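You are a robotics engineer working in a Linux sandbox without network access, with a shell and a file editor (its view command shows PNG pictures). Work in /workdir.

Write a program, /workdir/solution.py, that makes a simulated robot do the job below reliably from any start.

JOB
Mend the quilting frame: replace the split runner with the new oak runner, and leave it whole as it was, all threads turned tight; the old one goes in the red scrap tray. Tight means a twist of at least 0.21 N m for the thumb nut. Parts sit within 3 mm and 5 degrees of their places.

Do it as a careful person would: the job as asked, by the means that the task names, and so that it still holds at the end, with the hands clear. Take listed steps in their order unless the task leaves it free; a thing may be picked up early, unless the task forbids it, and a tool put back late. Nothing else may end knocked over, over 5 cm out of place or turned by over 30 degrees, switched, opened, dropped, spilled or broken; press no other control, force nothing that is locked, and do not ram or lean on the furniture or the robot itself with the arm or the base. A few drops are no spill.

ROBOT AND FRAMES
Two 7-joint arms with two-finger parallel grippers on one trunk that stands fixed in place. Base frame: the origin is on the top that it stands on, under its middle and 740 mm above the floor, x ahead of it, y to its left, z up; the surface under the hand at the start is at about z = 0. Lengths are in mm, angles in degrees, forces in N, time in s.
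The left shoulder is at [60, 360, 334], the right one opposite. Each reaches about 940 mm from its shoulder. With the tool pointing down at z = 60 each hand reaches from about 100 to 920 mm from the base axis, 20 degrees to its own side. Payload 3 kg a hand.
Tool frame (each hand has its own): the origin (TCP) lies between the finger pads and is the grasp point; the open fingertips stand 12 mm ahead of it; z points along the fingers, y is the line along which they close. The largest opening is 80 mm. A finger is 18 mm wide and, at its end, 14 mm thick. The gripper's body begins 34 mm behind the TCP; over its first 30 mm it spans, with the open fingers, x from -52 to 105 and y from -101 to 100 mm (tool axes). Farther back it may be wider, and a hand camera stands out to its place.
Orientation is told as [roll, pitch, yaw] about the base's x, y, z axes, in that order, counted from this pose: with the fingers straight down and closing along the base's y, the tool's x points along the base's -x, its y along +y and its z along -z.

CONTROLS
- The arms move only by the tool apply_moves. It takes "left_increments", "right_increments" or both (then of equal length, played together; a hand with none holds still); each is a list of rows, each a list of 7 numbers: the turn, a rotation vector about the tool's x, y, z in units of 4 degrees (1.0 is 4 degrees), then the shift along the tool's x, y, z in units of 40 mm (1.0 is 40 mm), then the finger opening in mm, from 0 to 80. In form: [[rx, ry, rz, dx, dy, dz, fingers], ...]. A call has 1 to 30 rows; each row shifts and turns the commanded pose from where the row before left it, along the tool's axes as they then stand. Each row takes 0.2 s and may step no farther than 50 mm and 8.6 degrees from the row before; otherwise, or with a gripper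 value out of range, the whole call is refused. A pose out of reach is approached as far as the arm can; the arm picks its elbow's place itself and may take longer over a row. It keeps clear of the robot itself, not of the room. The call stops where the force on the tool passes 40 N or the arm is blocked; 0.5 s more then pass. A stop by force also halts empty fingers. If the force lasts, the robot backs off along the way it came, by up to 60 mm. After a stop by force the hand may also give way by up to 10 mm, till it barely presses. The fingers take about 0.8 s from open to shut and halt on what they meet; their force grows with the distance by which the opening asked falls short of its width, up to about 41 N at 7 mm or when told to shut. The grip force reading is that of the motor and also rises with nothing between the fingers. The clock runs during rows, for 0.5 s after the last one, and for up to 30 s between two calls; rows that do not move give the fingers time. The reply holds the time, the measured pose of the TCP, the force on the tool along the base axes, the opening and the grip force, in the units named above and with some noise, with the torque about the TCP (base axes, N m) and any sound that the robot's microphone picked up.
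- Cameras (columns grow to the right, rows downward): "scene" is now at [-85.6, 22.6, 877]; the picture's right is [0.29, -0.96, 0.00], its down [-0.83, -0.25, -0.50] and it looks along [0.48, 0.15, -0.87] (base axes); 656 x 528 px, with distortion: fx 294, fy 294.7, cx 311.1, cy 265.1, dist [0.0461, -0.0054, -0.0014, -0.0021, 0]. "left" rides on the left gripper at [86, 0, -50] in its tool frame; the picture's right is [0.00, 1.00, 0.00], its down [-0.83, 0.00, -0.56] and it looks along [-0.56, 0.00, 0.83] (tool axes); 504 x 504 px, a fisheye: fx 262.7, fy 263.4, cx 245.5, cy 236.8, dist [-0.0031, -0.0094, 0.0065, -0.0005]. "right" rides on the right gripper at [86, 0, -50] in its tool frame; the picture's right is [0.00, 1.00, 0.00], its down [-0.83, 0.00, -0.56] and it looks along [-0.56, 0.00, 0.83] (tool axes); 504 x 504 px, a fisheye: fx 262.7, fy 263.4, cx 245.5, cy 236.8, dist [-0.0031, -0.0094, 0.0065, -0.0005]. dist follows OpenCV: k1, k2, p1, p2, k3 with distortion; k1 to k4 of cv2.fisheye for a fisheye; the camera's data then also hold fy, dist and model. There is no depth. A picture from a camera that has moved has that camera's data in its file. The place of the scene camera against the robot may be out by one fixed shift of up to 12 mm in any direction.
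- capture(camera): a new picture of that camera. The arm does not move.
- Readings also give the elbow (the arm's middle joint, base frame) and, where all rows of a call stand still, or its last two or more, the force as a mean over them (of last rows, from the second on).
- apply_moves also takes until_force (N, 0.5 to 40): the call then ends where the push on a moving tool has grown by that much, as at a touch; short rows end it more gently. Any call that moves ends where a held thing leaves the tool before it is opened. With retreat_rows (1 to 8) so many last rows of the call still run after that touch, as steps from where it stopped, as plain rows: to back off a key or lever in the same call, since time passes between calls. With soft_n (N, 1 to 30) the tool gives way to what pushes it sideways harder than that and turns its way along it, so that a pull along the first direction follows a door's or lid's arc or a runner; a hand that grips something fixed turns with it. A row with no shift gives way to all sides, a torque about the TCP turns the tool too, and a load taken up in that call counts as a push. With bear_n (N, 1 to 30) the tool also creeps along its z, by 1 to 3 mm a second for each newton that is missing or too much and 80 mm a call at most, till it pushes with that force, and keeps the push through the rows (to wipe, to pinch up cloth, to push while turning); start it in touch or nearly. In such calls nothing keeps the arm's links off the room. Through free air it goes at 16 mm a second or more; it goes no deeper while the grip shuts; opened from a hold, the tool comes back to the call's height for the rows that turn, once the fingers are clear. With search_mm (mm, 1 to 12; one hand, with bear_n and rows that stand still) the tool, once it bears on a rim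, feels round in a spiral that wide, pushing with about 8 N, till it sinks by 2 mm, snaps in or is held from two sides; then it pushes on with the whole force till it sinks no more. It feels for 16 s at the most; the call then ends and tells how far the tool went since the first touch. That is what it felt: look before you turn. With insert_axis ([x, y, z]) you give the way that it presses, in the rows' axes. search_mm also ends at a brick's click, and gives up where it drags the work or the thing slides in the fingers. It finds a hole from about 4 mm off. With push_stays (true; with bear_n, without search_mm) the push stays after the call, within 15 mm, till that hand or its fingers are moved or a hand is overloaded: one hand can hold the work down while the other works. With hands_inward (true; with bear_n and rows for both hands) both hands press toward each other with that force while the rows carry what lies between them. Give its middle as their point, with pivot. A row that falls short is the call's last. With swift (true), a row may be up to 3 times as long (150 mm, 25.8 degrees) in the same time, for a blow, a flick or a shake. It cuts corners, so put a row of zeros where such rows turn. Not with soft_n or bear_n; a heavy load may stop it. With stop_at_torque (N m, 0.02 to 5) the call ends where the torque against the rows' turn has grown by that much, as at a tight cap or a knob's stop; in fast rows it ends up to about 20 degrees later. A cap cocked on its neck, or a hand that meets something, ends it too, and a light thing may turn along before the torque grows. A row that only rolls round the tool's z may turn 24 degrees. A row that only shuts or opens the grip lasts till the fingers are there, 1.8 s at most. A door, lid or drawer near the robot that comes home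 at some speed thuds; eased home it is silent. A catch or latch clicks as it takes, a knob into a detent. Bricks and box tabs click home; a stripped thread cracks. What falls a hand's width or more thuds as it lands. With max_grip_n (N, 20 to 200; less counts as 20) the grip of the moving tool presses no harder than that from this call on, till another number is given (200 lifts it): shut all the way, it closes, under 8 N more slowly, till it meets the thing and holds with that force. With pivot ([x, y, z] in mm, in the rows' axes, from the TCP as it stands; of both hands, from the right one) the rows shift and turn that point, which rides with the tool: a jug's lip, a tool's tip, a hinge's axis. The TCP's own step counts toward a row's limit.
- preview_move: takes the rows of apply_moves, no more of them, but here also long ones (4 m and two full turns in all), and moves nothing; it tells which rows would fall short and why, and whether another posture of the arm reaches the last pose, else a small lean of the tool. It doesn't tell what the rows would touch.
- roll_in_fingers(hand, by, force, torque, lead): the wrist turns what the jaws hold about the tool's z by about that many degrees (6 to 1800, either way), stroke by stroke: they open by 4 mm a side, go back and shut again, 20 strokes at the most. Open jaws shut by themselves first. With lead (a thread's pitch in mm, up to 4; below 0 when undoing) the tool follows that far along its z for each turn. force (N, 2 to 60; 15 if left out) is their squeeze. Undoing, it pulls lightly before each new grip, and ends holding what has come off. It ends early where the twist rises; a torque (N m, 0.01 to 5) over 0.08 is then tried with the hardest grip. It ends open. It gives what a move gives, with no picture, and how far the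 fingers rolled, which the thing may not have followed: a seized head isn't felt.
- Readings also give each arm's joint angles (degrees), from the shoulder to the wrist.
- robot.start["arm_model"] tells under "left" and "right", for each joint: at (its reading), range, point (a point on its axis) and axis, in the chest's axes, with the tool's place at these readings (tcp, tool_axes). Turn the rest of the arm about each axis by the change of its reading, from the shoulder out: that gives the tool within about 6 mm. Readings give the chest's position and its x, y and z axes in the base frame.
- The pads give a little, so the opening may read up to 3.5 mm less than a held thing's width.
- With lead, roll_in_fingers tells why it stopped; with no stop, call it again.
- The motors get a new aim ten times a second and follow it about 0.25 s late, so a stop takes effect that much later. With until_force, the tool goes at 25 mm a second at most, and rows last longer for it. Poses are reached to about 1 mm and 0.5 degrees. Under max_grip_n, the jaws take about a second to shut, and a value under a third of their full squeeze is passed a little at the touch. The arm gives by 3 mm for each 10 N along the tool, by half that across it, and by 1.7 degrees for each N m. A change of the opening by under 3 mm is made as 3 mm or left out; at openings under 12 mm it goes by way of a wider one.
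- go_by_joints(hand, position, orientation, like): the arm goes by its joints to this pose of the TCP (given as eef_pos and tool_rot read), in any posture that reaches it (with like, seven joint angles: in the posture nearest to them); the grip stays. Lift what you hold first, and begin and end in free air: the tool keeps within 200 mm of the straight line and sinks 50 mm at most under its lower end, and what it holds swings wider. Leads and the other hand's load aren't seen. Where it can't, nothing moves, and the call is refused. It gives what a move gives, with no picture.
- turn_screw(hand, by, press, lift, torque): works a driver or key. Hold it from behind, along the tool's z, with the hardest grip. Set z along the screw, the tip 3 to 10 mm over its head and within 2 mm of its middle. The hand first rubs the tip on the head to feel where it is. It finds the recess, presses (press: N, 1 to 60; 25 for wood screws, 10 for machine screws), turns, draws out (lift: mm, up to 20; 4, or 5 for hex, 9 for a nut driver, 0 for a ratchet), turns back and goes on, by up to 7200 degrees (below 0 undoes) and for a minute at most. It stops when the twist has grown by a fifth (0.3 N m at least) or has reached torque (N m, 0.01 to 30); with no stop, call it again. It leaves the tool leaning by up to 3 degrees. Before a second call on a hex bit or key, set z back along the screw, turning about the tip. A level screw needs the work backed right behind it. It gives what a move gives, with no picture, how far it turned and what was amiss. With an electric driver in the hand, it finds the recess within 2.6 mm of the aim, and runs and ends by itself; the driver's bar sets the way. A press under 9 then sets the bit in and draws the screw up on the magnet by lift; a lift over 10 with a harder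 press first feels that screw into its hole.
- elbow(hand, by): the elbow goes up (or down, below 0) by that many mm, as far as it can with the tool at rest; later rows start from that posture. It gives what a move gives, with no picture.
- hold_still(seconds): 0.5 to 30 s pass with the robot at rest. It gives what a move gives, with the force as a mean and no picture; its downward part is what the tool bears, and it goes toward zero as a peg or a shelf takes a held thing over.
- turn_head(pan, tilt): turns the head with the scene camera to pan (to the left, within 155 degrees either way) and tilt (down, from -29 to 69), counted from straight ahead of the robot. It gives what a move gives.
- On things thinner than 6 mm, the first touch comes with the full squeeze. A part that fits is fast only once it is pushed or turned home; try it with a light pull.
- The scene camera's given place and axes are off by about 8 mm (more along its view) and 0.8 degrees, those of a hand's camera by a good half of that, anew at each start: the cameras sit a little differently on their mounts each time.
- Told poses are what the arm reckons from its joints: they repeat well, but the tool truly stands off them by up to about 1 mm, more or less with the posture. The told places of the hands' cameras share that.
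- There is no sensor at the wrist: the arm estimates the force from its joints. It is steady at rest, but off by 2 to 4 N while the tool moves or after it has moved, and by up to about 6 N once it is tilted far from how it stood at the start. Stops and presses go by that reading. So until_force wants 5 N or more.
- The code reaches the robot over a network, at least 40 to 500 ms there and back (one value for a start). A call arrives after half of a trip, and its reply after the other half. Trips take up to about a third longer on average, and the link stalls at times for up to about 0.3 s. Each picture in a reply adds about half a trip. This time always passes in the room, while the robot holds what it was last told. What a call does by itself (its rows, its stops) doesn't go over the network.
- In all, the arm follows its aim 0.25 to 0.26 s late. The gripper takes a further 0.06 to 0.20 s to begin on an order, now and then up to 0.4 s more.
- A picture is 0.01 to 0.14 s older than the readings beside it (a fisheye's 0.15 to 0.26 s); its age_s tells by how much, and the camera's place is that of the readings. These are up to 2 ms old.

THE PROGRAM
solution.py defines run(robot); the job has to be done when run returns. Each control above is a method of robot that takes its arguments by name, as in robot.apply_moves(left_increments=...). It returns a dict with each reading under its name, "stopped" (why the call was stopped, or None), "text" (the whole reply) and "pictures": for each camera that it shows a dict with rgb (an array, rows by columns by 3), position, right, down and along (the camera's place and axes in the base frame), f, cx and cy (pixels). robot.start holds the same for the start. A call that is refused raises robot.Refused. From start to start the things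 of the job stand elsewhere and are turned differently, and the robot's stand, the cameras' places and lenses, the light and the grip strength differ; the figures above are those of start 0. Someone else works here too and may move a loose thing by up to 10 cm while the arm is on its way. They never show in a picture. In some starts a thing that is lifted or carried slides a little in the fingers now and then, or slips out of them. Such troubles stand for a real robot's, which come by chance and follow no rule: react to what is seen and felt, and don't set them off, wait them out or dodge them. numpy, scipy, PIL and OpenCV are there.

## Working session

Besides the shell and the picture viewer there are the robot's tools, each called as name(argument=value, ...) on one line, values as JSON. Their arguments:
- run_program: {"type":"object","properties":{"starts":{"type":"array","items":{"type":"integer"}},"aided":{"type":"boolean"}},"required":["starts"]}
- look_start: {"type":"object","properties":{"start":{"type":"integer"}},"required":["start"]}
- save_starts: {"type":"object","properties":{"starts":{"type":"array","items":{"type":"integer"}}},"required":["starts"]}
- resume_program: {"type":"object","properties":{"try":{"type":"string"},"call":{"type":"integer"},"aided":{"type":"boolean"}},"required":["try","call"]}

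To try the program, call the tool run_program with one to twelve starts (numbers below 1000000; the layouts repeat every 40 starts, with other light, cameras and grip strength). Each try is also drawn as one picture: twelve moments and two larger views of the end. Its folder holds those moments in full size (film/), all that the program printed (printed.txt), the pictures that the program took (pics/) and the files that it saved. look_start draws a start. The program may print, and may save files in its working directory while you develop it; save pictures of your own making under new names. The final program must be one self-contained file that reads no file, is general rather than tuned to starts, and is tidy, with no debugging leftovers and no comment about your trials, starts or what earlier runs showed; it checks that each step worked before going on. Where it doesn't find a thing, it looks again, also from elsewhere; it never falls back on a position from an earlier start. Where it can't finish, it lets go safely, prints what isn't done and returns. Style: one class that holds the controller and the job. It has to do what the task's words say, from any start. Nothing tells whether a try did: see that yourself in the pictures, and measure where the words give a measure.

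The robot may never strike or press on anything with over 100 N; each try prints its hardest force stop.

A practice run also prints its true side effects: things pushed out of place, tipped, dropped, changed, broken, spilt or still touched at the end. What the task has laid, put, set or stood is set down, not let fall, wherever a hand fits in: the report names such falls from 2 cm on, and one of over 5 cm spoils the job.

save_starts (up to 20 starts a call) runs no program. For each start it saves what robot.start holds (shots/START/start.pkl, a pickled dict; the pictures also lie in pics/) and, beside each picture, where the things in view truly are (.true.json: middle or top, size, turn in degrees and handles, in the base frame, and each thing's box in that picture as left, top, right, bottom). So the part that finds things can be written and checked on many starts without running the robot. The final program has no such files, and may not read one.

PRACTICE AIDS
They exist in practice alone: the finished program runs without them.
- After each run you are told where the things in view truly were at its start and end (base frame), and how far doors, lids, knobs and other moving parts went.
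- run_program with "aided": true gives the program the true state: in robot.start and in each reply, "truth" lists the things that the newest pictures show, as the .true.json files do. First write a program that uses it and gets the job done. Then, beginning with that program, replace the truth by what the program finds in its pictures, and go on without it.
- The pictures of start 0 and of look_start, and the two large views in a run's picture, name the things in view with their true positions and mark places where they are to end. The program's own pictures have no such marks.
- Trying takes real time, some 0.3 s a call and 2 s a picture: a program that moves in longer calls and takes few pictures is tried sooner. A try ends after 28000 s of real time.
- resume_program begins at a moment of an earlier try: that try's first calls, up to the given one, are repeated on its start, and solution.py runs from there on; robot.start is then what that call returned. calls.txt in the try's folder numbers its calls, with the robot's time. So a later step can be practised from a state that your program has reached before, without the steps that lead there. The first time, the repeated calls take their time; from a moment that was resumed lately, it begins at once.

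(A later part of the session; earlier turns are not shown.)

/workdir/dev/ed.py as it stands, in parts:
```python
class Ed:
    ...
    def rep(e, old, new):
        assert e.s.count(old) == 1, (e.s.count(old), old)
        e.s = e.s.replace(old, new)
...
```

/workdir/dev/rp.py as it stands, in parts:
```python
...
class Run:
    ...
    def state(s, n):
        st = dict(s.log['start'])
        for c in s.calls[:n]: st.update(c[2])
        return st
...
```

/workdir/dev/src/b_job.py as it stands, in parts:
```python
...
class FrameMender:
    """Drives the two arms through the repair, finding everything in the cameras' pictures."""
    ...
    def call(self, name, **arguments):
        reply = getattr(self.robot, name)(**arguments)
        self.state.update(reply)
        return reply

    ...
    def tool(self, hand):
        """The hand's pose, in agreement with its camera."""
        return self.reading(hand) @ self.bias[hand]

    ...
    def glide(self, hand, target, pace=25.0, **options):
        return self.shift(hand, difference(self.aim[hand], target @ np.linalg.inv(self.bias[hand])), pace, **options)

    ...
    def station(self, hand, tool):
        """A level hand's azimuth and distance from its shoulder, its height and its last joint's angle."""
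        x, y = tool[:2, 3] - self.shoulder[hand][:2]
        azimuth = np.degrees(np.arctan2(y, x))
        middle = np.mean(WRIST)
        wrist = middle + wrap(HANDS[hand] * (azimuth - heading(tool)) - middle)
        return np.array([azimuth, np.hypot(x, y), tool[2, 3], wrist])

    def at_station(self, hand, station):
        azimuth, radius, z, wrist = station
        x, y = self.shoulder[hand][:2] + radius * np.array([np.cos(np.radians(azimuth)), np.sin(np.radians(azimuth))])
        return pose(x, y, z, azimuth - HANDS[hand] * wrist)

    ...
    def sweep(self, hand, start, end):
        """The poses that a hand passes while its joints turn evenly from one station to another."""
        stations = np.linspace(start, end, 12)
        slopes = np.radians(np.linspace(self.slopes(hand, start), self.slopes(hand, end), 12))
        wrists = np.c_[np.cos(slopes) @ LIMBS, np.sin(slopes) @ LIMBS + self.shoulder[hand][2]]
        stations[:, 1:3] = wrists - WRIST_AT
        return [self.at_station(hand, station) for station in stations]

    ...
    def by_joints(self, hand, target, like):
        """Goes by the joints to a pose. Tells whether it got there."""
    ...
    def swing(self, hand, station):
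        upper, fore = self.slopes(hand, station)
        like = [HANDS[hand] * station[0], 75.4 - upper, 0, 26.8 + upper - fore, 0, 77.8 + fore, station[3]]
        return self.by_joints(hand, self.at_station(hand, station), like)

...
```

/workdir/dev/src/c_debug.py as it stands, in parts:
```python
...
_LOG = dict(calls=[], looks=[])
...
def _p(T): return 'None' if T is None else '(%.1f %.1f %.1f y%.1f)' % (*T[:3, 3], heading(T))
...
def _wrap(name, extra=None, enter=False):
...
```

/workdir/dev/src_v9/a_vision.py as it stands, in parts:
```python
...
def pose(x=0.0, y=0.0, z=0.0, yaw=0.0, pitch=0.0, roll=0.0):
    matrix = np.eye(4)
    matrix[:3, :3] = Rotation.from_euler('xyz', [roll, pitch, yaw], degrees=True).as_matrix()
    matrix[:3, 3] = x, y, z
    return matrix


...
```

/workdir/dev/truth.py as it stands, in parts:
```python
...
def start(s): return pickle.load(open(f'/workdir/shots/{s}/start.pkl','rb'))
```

resume_program(try="026_start188", call=91)

```text
start 188: the program ran to its end; ended at 472 s after 107 calls; force stops 1, the hardest at 40 N; side effects: frame leaflet is still touched; picture: runs/027_start188/film.png
truly, at the start (base frame, mm): frame stand middle [248.0, -24.0, 48.0], turned 67.0 degrees; oak runner middle [176.0, 7.0, 59.0], turned 67.0 degrees; oak runner middle [550.0, 25.0, 9.0], turned 95.0 degrees; frame stretcher middle [198.0, -139.0, 75.0], turned 157.0 degrees; frame stretcher middle [297.0, 91.0, 75.0], turned 157.0 degrees; thumb nut middle [270.0, -170.0, 90.0], turned 67.0 degrees; thumb nut middle [127.0, -108.0, 90.0], turned 67.0 degrees; thumb nut middle [369.0, 60.0, 90.0], turned 67.0 degrees; thumb nut middle [225.0, 122.0, 90.0], turned 67.0 degrees; split runner middle [319.0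, -55.0, 59.0], turned 67.0 degrees; scrap tray top [650.0, 20.0, 4.0], turned 0.0 degrees; quilting frame leaflet middle [629.0, 324.0, 133.0], turned -5.0 degrees; red scrap tray middle [650.0, 20.0, 11.0], turned 0.0 degrees
truly, at the end (base frame, mm): frame stand middle [248.0, -24.0, 48.0], turned 67.0 degrees; oak runner middle [176.0, 7.0, 59.0], turned 67.0 degrees; oak runner middle [550.0, 25.0, 9.0], turned 95.0 degrees; frame stretcher middle [198.0, -139.0, 75.0], turned 157.0 degrees; frame stretcher middle [297.0, 91.0, 75.0], turned 157.0 degrees; thumb nut middle [270.0, -170.0, 90.0], turned 67.0 degrees; thumb nut middle [127.0, -108.0, 90.0], turned 67.0 degrees; thumb nut middle [368.0, 60.0, 90.0], turned 67.0 degrees; thumb nut middle [227.0, 331.0, 8.0], turned 88.0 degrees; split runner middle [319.0, -55.0, 59.0], turned 67.0 degrees; scrap tray top [650.0, 20.0, 4.0], turned 0.0 degrees; quilting frame leaflet middle [629.0, 324.0, 133.0], turned -5.0 degrees; red scrap tray middle [650.0, 20.0, 11.0], turned 0.0 degrees
{'right': array([  60., -360.,  334.]), 'left': array([ 60., 360., 334.])} [[-164.0, 164.0], [-99.0, 99.0], [-164.0, 164.0], [6.0, 174.0], [-164.0, 164.0], [-33.0, 179.0], [-209.0, 119.0]] [388.4, 389.1, 560.2] [-5.2, -37.6, 0.1, 120.0, -0.1, 97.7, 0.0] [-67.0, 347.9, 634.9]
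227 330 [(0, False), (30, False), (60, False), (90, False), (120, False), (150, False), (180, False), (210, False), (240, False), (270, False), (300, False), (330, False)]
251 286 [(0, False), (30, False), (60, False), (90, False), (120, False), (150, False), (180, False), (210, False), (240, False), (270, False), (300, True), (330, False)]
every row is in reach
every row is in reach
(5, 480, 600) True [538.2, 401.9, 600.1] [87.9, 361.9, 658.7] [(90, False), (135, False), (180, False), (225, False)]
(5, 330, 750) True [388.3, 389.4, 749.9] [45.0, 359.1, 659.8] [(90, False), (135, False), (180, False), (225, False)]
(30, 330, 560) True [346.0, 525.3, 560.5] [-52.0, 299.9, 635.0] [(90, False), (135, False), (180, False), (225, False)]
(30, 330, 750) True [345.7, 525.2, 750.3] [47.1, 354.9, 659.9] [(90, False), (135, False), (180, False), (225, False)]
280 150 every row is in reach
280 25 every row is in reach
250 150 left hand would fall short: row 1 (row 1: the arm would meet the robot's body; short by 17.0 mm and 0.0 degrees; another posture of the arm reaches the last pose)
250 25 every row is in reach
220 150 left hand would fall short: row 1 (row 1: the arm would meet the robot's body; short by 48.0 mm and 1.0 degrees; another posture of the arm reaches the last pose)
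220 25 every row is in reach
190 150 left hand would fall short: row 1 (row 1: the arm would meet the robot's body; short by 79.0 mm and 1.0 degrees; another posture of the arm reaches the last pose)
190 25 left hand would fall short: row 1 (row 1: the arm would meet the robot's body; short by 88.0 mm and 0.0 degrees; no clear posture reaches the last pose from here; it does with the tool turned by [0.0, 15.0, 0.0] degrees about the base axes)
169 150 left hand would fall short: row 1 (row 1: the arm would meet the robot's body; short by 99.0 mm and 2.0 degrees; another posture of the arm reaches the last pose)
169 25 left hand would fall short: row 1 (row 1: joint 4 at its end (1 is at the shoulder); short by 120.0 mm and 1.0 degrees; no clear posture reaches the last pose from here; it does with the tool turned by [0.0, 30.0, 0.0] degrees about the base axes)
```

```bash
cd /workdir/dev; python - <<'EOF'
from ed import Ed
with Ed() as e:
    e.rep('''        try:
            reply = self.call('go_by_joints', hand=hand, position=target[:3, 3].tolist(),
                              orientation=orientation.tolist(), like=[float(angle) for angle in like])
        except self.robot.Refused:
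            return False
''', '''        reply = self.call('go_by_joints', hand=hand, position=target[:3, 3].tolist(),
                          orientation=orientation.tolist(), like=[float(angle) for angle in like])
''')
    e.rep('''    def swing(self, hand, station):
        upper, fore''', '''    def swing(self, hand, station):
        """Goes to a station by the joints; by rows along the same way where that is refused, as near the other arm."""
        upper, fore''')
    e.rep('''        return self.by_joints(hand, self.at_station(hand, station), like)
''', '''        try:
            return self.by_joints(hand, self.at_station(hand, station), like)
        except self.robot.Refused:
            way = self.sweep(hand, self.station(hand, self.tool(hand)), station)
            return all(self.glide(hand, tool, 15.0) for tool in way[1:])
''')
EOF
cat > x_188.py <<'EOF'

_oi = FrameMender.__init__
def _init(self, robot):
    if 'left' not in robot.start.get('pictures', {}) or 'right' not in robot.start['pictures']:
        pics = {c: robot.capture(camera=c)['pictures'][c] for c in ('left', 'right')}
        robot.start = {**robot.start, 'pictures': pics}
        _LOG['start'] = dict(robot.start)
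    _oi(self, robot)
FrameMender.__init__ = _init
def _lose(self):
    t = self.nuts[0]; t.mounted = False; t.lost = True; t.pose = pose(240, 300, 0)
FrameMender.stages = lambda self: [[('find', self.prepare, ())], [('lose', _lose, (self,))], [('nut', self.transfer, (self.nuts[0], 'spot'))]]
_wrap('swing', lambda s, r, h, *a: _p(s.tool(h)) + str(np.round(s.state[h + '_joint angles'])))
EOF
cat src/a_vision.py src/b_job.py src/c_debug.py x_188.py > ../solution.py; grep -n "by_joints" src/b_job.py
```

```text
225:    def by_joints(self, hand, target, like):
228:        reply = self.call('go_by_joints', hand=hand, position=target[:3, 3].tolist(),
240:            return self.by_joints(hand, self.at_station(hand, station), like)
1120:        if not (self.by_joints(giver, offer, FACING) and self.by_joints(taker, offer @ beside @ pose(z=90), FACING)):
```

resume_program(try="026_start188", call=91)

```text
start 188: the program ran to its end; ended at 591 s after 135 calls; force stops 0; side effects: none; picture: runs/028_start188/film.png
truly, at the start (base frame, mm): frame stand middle [248.0, -24.0, 48.0], turned 67.0 degrees; oak runner middle [176.0, 7.0, 59.0], turned 67.0 degrees; oak runner middle [550.0, 25.0, 9.0], turned 95.0 degrees; frame stretcher middle [198.0, -139.0, 75.0], turned 157.0 degrees; frame stretcher middle [297.0, 91.0, 75.0], turned 157.0 degrees; thumb nut middle [270.0, -170.0, 90.0], turned 67.0 degrees; thumb nut middle [127.0, -108.0, 90.0], turned 67.0 degrees; thumb nut middle [369.0, 60.0, 90.0], turned 67.0 degrees; thumb nut middle [225.0, 122.0, 90.0], turned 67.0 degrees; split runner middle [319.0, -55.0, 59.0], turned 67.0 degrees; scrap tray top [650.0, 20.0, 4.0], turned 0.0 degrees; quilting frame leaflet middle [629.0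, 324.0, 133.0], turned -5.0 degrees; red scrap tray middle [650.0, 20.0, 11.0], turned 0.0 degrees
truly, at the end (base frame, mm): frame stand middle [248.0, -24.0, 48.0], turned 67.0 degrees; oak runner middle [176.0, 7.0, 59.0], turned 67.0 degrees; oak runner middle [550.0, 25.0, 9.0], turned 95.0 degrees; frame stretcher middle [198.0, -139.0, 75.0], turned 157.0 degrees; frame stretcher middle [297.0, 91.0, 75.0], turned 157.0 degrees; thumb nut middle [270.0, -170.0, 90.0], turned 67.0 degrees; thumb nut middle [127.0, -108.0, 90.0], turned 67.0 degrees; thumb nut middle [368.0, 60.0, 90.0], turned 67.0 degrees; thumb nut middle [408.0, -125.0, 8.0], turned -169.0 degrees; split runner middle [319.0, -55.0, 59.0], turned 67.0 degrees; scrap tray top [650.0, 20.0, 4.0], turned 0.0 degrees
The frame is mended.
```

```bash
cd /workdir; grep -a -A200 ">transfer" runs/028_start188/trace.txt | grep -av "recognise\|see_frame" | cut -c1-190 | head -70
```

```text
  363.4 #20  >transfer thumb nut 1 spot
  363.4 #20   >take thumb nut 1 spot
  363.4 #20    >find_lost thumb nut 1
  373.4 #21     swing right [ 69.21 620.17 220.    69.21] -> True (280.0 221.4 220.6 y-0.1)[ 67.  19.   2. 110.  -1.  51.  70.]
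  379.9 #24     swing right [ 73.8  645.44 220.   -76.2 ] -> True (240.3 260.9 219.7 y150.0)[ 74.  23.  -0. 103.   0.  53. -76.]
  385.1 #27     swing right [  69.21  620.17  220.   -170.79] -> True (280.8 219.8 220.0 y-120.1)[  68.   19.    1.  110.   -0.   51. -170.]
  386.1 #29     best_candidate thumb nut 1 [240. 300.] -> fit(227.0 330.0 -1.5 y0.3) s0.82 n189 d0.35 CAND r180
  386.1 #29    find_lost -> None LOST r180 (227.0 330.0 -1.5 y0.3)
  386.1 #29    keep_spot thumb nut 1 -> None (407.5 -124.9 0.0 y0.0)
  386.1 #29    plan_slides f -> [] 
REFUSED go_by_joints {'hand': 'right', 'position': [226.99620735291916, 330.0485864546842, 150.0], 'orientation': [0.0, 0.0, 180.0], 'like': [76.38397338178696, 39.95611399663232, 0.0, 87.32
  430.6 #40    swing right [  76.38  709.8   150.   -103.62] -> True (226.9 329.4 150.4 y-179.9)[ 32.  64.  65.  84. -59.  71. -76.]
  432.8 #43    see_loose view thumb nut 1 -> True 
  437.0 #47    see_loose view thumb nut 1 -> True 
  455.2 #62    settle right (226.9 330.1 33.3 y180.0) -> None [-0.31 -0.89 -0.38 -0.44 -0.29 -0.15]
  458.2 #63    touch_down right 15.31 8.00 -> 15.29 (226.3 329.4 15.3 y-179.9) F[1.1, -1.0, 1.4] w44.1
  461.2 #66    follow view thumb nut 1 -> None [ -0.2   -0.03 -14.49  -0.44  -0.29   0.04] looks [  0.01  -0.01 -14.51  -0.44  -0.76   0.03]
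  463.0 #67    draw_off right (226.9 329.7 27.1 y-180.0) 8.00 -> None (226.7 329.4 26.1 y-180.0) F[1.3, 0.5, -2.3] w26.9
  464.8 #68   take -> right 
  464.8 #68   >set_upright right
  464.8 #68    >pass_over right
  464.8 #68     >calibrate left
  469.3 #69      swing right [ -5. 330. 560.   0.] -> True (388.1 -387.9 558.8 y-5.0)[ -5. -38.  -0. 120.  -0.  98.   0.]
  472.4 #70      swing left [-64.03 428.4  230.    88.  ] -> True (247.5 -25.2 230.3 y24.0)[ 62. -12.   2. 148.   1.  43.  88.]
  478.3 #73      swing left [-54.98 409.64 180.    11.45] -> True (295.2 25.2 180.1 y-43.6)[ 56.  -8.  -2. 154.  -0.  34.  12.]
  483.7 #76      swing left [-71.6  378.28 180.   -39.43] -> True (178.1 1.0 179.7 y-111.3)[ 70. -13.   2. 160.   0.  34. -40.]
  489.8 #79      swing left [ -63.96  424.46  230.   -114.57] -> True (245.4 -20.5 230.3 y-178.6)[  65.  -12.   -1.  149.   -0.   43. -114.]
  495.3 #82      swing left [ -72.96  428.48  200.   -173.07] -> True (184.4 -48.6 200.3 y113.6)[  74.   -8.   -1.  150.    0.   38. -173.]
  496.3 #84     calibrate -> True 
  504.0 #85     swing left [  5. 330. 560.   0.] -> True (389.8 390.2 559.8 y5.0)[ -5. -38.  -0. 120.   0.  98.  -0.]
  517.9 #93     settle left (449.1 43.3 400.0 y-0.1) -> None [-0.05  0.26  0.1   0.09 -0.21  0.06]
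  529.1 #98    pass_over -> left 
  529.1 #98    >lay_down left spot
  529.1 #98     keep_spot thumb nut 1 -> None (407.6 -123.4 0.0 y0.0)
  532.6 #99     swing right [ -5. 330. 560.   0.] -> True (388.5 -388.5 559.5 y-5.2)[ -5. -38.   0. 120.   0.  98.   0.]
  537.7 #100    swing left [ -54.27  595.54  150.   -127.74] -> True (406.8 -124.3 149.5 y177.7)[  55.   22.   -1.  117.    0.   41. -128.]
  538.8 #102    follow view thumb nut 1 -> None [  0.14   0.02 -14.38   0.     0.     0.  ] looks [  0.17   0.07 -13.47  -0.03  -0.54  -0.  ]
  549.1 #105    touch_down left 8.38 -> 12.40 (407.4 -123.5 12.4 y177.8) F[0.3, 0.5, 0.7] w26.6
  550.8 #106    let_go left 0.00 -> None (407.4 -123.5 12.4 y177.8) F[0.5, 0.3, 0.4] w34.6
  553.4 #109    see_loose view thumb nut 1 40 -> True 
  553.4 #109   lay_down -> None 
  553.4 #109  set_upright -> None 
  553.4 #109  >take thumb nut 1 spot
  553.4 #109   keep_spot thumb nut 1 -> None (407.6 -123.4 0.0 y0.0)
  556.5 #112   see_loose view thumb nut 1 -> True 
  559.7 #114   settle left (405.0 -123.3 33.6 y180.0) -> None [ 0.23 -0.13 -0.37  0.02 -0.03 -0.12]
  562.7 #115   touch_down left 15.56 8.00 -> 15.33 (405.2 -123.6 15.3 y-179.9) F[0.4, -0.2, -0.6] w43.8
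  565.4 #118   follow view thumb nut 1 -> None [  0.16   0.03 -14.3   -0.28  -0.03  -0.12] looks [  0.29   0.09 -14.34  -0.32  -0.18  -0.12]
  567.3 #119   draw_off left (405.5 -123.7 26.8 y-179.9) 8.00 -> None (405.5 -123.7 27.0 y-179.9) F[0.7, 0.8, -1.2] w26.6
  569.1 #120  take -> left 
  569.1 #120  >lay_down left spot
  569.1 #120   keep_spot thumb nut 1 -> None (407.6 -123.4 0.0 y0.0)
  571.2 #123   follow view thumb nut 1 -> None [  0.16   0.03 -14.3   -0.28  -0.03  -0.12] looks [  0.29   0.09 -14.34  -0.32  -0.18  -0.12]
  581.0 #126   touch_down left 8.30 -> 14.67 (408.0 -124.1 14.7 y178.4) F[-0.6, -0.1, 0.7] w26.6
  582.8 #127   let_go left 0.00 -> None (408.0 -124.1 14.6 y178.4) F[-0.5, 0.0, 0.6] w34.6
  585.1 #130   see_loose view thumb nut 1 40 -> True 
  585.1 #130  lay_down -> None 
  585.1 #130 transfer -> None 
  591.3 #132 swing left [  5. 330. 560.   0.] -> True (389.1 389.6 560.0 y5.1)[ -4. -38.  -0. 120.  -0.  97.   0.]
The frame is mended.
END 591.3 calls 132 corr {'scene': array([  2.84,  -0.05, -15.25,   0.42,   0.34,  -0.73]), 'right': array([ 0.94, -3.56,  7.93,  0.24,  0.06, -0.08]), 'left': array([ 2.35, -0.56,  2.2 , -0
```

```bash
cd /workdir/dev; cp -r src src_v10; cat build_drop.sh; cat s_job2.py; cat s_job.py | head -20
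```

```text
#!/bin/bash
# $1: file with VERBOSE, SCHEDULE and optional overrides
cd /workdir/dev; cat src/a_vision.py src/b_job.py src/c_debug.py $1 src/d_drop.py > ../solution.py
python3 -m py_compile ../solution.py && rm -rf ../__pycache__ && wc -l ../solution.py
VERBOSE = False
def SCHEDULE(thing, target, rng):
    if thing.name == 'new runner': return ['side']
    if thing.forms is NUTS: return ['near'] if target == 'spot' and rng.random() < 0.3 else []
    if thing.name == 'split runner': return ['near']
    return ['near'] if target == 'spot' else ['side'] if thing.name[-1] == '1' else []
_os = FrameMender.steps
FrameMender.steps = lambda self: [s for s in _os(self) if not s[0].startswith(('tighten', 'put thumb'))]
_oa = FrameMender.attempt
FrameMender.attempt = lambda self, m, *a, times=4: _oa(self, m, *a, times=times)
VERBOSE = False
def SCHEDULE(thing, target, rng):
    if thing.name == 'new runner': return ['plain'] if rng.random() < .6 else ['side', 'plain']
    if thing.forms is NUTS: return [rng.choice(['plain', 'plain', 'side'])] if rng.random() < 0.3 else []
    return ['plain'] if rng.random() < 0.35 else []

FrameMender.tighten = lambda self, nut: None
```

```bash
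cd /workdir/dev; ls; ls src; wc -l src/*; cat build.sh; cat build_drop.sh; cat src/d_drop.py; cat s_job.py
```

```text
0_plan.png
16_plan.png
17_plan.png
20_plan.png
61_plan.png
67_plan.png
base.py
base2.py
build.sh
build_drop.sh
cal006.npy
cam.py
e1.py
e2.py
ed.py
edit1.py
fs2.py
fstop.py
geo.py
geo2.py
kin.py
leaf.png
lint.py
lost.txt
m.png
m2.png
m_a.png
m_b.png
margins.py
mont.py
out.png
p0.txt
p1.txt
p2.txt
rp.py
s_job.py
s_job2.py
s_mech.py
s_tip.py
shotsheet.py
src
src_v1
src_v10
src_v2
src_v3
src_v4
src_v5
src_v6
src_v7
src_v8
src_v9
surv.py
surveys.pkl
t.py
t1.py
t2.py
t3.py
t4.py
t5.py
t6.py
t7.py
t_176.py
t_176b.py
t_176c.py
t_176d.py
t_cal.py
t_dims.py
t_ground.py
t_lost.py
t_plan.py
t_scene.py
t_tray.py
tray_views.pkl
truth.py
viz.py
x_188.py
x_dither.py
x_reach.py
a_vision.py
b_job.py
c_debug.py
d_drop.py
   429 src/a_vision.py
  1321 src/b_job.py
    76 src/c_debug.py
    69 src/d_drop.py
  1895 total
#!/bin/bash
cd /workdir/dev
if [ "$1" = final ]; then cat src/a_vision.py src/b_job.py > ../solution.py; else cat src/a_vision.py src/b_job.py src/c_debug.py > ../solution.py; fi
python3 -m py_compile ../solution.py && rm -rf ../__pycache__ && wc -l ../solution.py
#!/bin/bash
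# $1: file with VERBOSE, SCHEDULE and optional overrides
cd /workdir/dev; cat src/a_vision.py src/b_job.py src/c_debug.py $1 src/d_drop.py > ../solution.py
python3 -m py_compile ../solution.py && rm -rf ../__pycache__ && wc -l ../solution.py


# ======== drop harness (development only)
_wrap('by_joints', lambda s, r, h, *a: str(np.round(s.state[h + '_joint angles']))) if VERBOSE else None
def _truth(self, thing):
    r = self.robot.capture(camera='scene') if False else self.state
    name = {'thumb': 'thumb nut', 'new': 'oak runner', 'split': 'split runner', 'stretcher': 'frame stretcher'}[thing.name.split()[0]]
    c = [t for t in r.get('truth', {}).get('things', []) if t['name'] == name] if isinstance(r.get('truth'), dict) else [t for t in r.get('truth', []) if t['name'] == name]
    if not c: return 'no truth'
    mid = carry(thing.pose, [0, 0, thing.form.half[2]])
    t = min(c, key=lambda t: np.linalg.norm(np.array(t['centre']) - mid))
    return 'mid %s truth %s size %s yaw %s tilt %s err %.1f' % (mid.round(), t['centre'], t['size'], t['yaw'], t['tilt'], np.linalg.norm(np.array(t['centre']) - mid))
_fl = FrameMender.find_lost
_oc2 = FrameMender.ranked
def _cand(self, views, thing, middle):
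    c = sorted(_oc2(self, views, thing, middle), key=lambda f: -f.score ** 2 * f.support)
    if c:
        rest = [f for f in c if f.form is not c[0].form or apart(f.pose, c[0].pose) > 0.3 * c[0].form.half[0] + 10]
        print('CAND', ['r%d %s' % (f.form.roll, _s(f)) for f in c[:1] + rest[:1]])
    return c
FrameMender.ranked = _cand
def _find_lost(self, thing):
    _fl(self, thing)
    print('FOUND #%d' % len(_LOG['calls']), thing.name, 'roll', thing.form.roll, _p(thing.pose), Rotation.from_matrix(thing.pose[:3, :3]).as_euler('xyz', degrees=True)[:2].round(), _truth(self, thing))
FrameMender.find_lost = _find_lost
_take = FrameMender.take
_dropped = {}
def _drop(self, hand, thing, target, mode, rng):
    print('DROP #%d' % len(_LOG['calls']), thing.name, target, mode)
    if mode == 'flip':
        hand = self.pass_over(hand)
        thing.form = thing.forms[-1]
        self.lay_down(hand, 'spot')
        thing.form, thing.lost = thing.forms[0], True
        raise RuntimeError('test flip')
    if mode == 'side':
        self.keep_spot(thing)
        if self.on_map('inland', thing.spot[None, :3, 3])[0] < 130: mode = 'plain'
    if mode == 'side':
        goal = self.best_goal(hand, thing.grip, self.goals(thing, 'spot'), self.obstacles([thing]))[1]
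        tool = raised(goal @ np.linalg.inv(thing.grip), 175)
        if thing.form.round:
            st = self.station(hand, tool); st[3] = 0; st[2] = 150
            self.travel(hand, self.at_station(hand, st))
            self.shift(hand, [0, 0, 0, 0, -rng.uniform(55, 75), 0])
        else:
            self.travel(hand, tool)
            self.shift(hand, [0, 0, 0, rng.choice([-1, 1]) * rng.uniform(45, 55), 0, 0])
            self.rise(hand, -95, 5.0, until_force=8.0)
    elif mode == 'near':
        self.shift(hand, [*rng.uniform(-1, 1, 2) * [8, 12], -rng.uniform(0, 25), *(rng.uniform(-1, 1, 3) * [3, 3, 6])])
    else:
        here = self.tool(hand)
        if target == 'spot': self.keep_spot(thing)
        there = self.best_goal(hand, thing.grip, self.goals(thing, target), self.obstacles([thing]))[1] @ np.linalg.inv(thing.grip)
        a, b = self.station(hand, here), self.station(hand, raised(there, 150))
        st = a + rng.uniform(0, 1) * (b - a)
        self.travel(hand, self.at_station(hand, st))
        self.shift(hand, [0, 0, 0, *(rng.uniform(-1, 1, 2) * ([20, 20] if thing.form.round else [20, 5])), 0])
    self.pause(hand, 50)
def _take2(self, thing, target):
    hand = _take(self, thing, target)
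    rng = self.__dict__.setdefault('rng', np.random.default_rng(int(abs(self.robot.start['left_eef_pos'][0]) * 10 + abs(self.robot.start['right_eef_pos'][1]) * 1000)))
    if thing.form.roll: return hand
    key = (thing.name, target)
    todo = _dropped.setdefault(key, list(SCHEDULE(thing, target, rng)))
    if todo: _drop(self, hand, thing, target, todo.pop(0), rng)
    return hand
FrameMender.take = _take2
VERBOSE = False
def SCHEDULE(thing, target, rng):
    if thing.name == 'new runner': return ['plain'] if rng.random() < .6 else ['side', 'plain']
    if thing.forms is NUTS: return [rng.choice(['plain', 'plain', 'side'])] if rng.random() < 0.3 else []
    return ['plain'] if rng.random() < 0.35 else []

FrameMender.tighten = lambda self, nut: None
```

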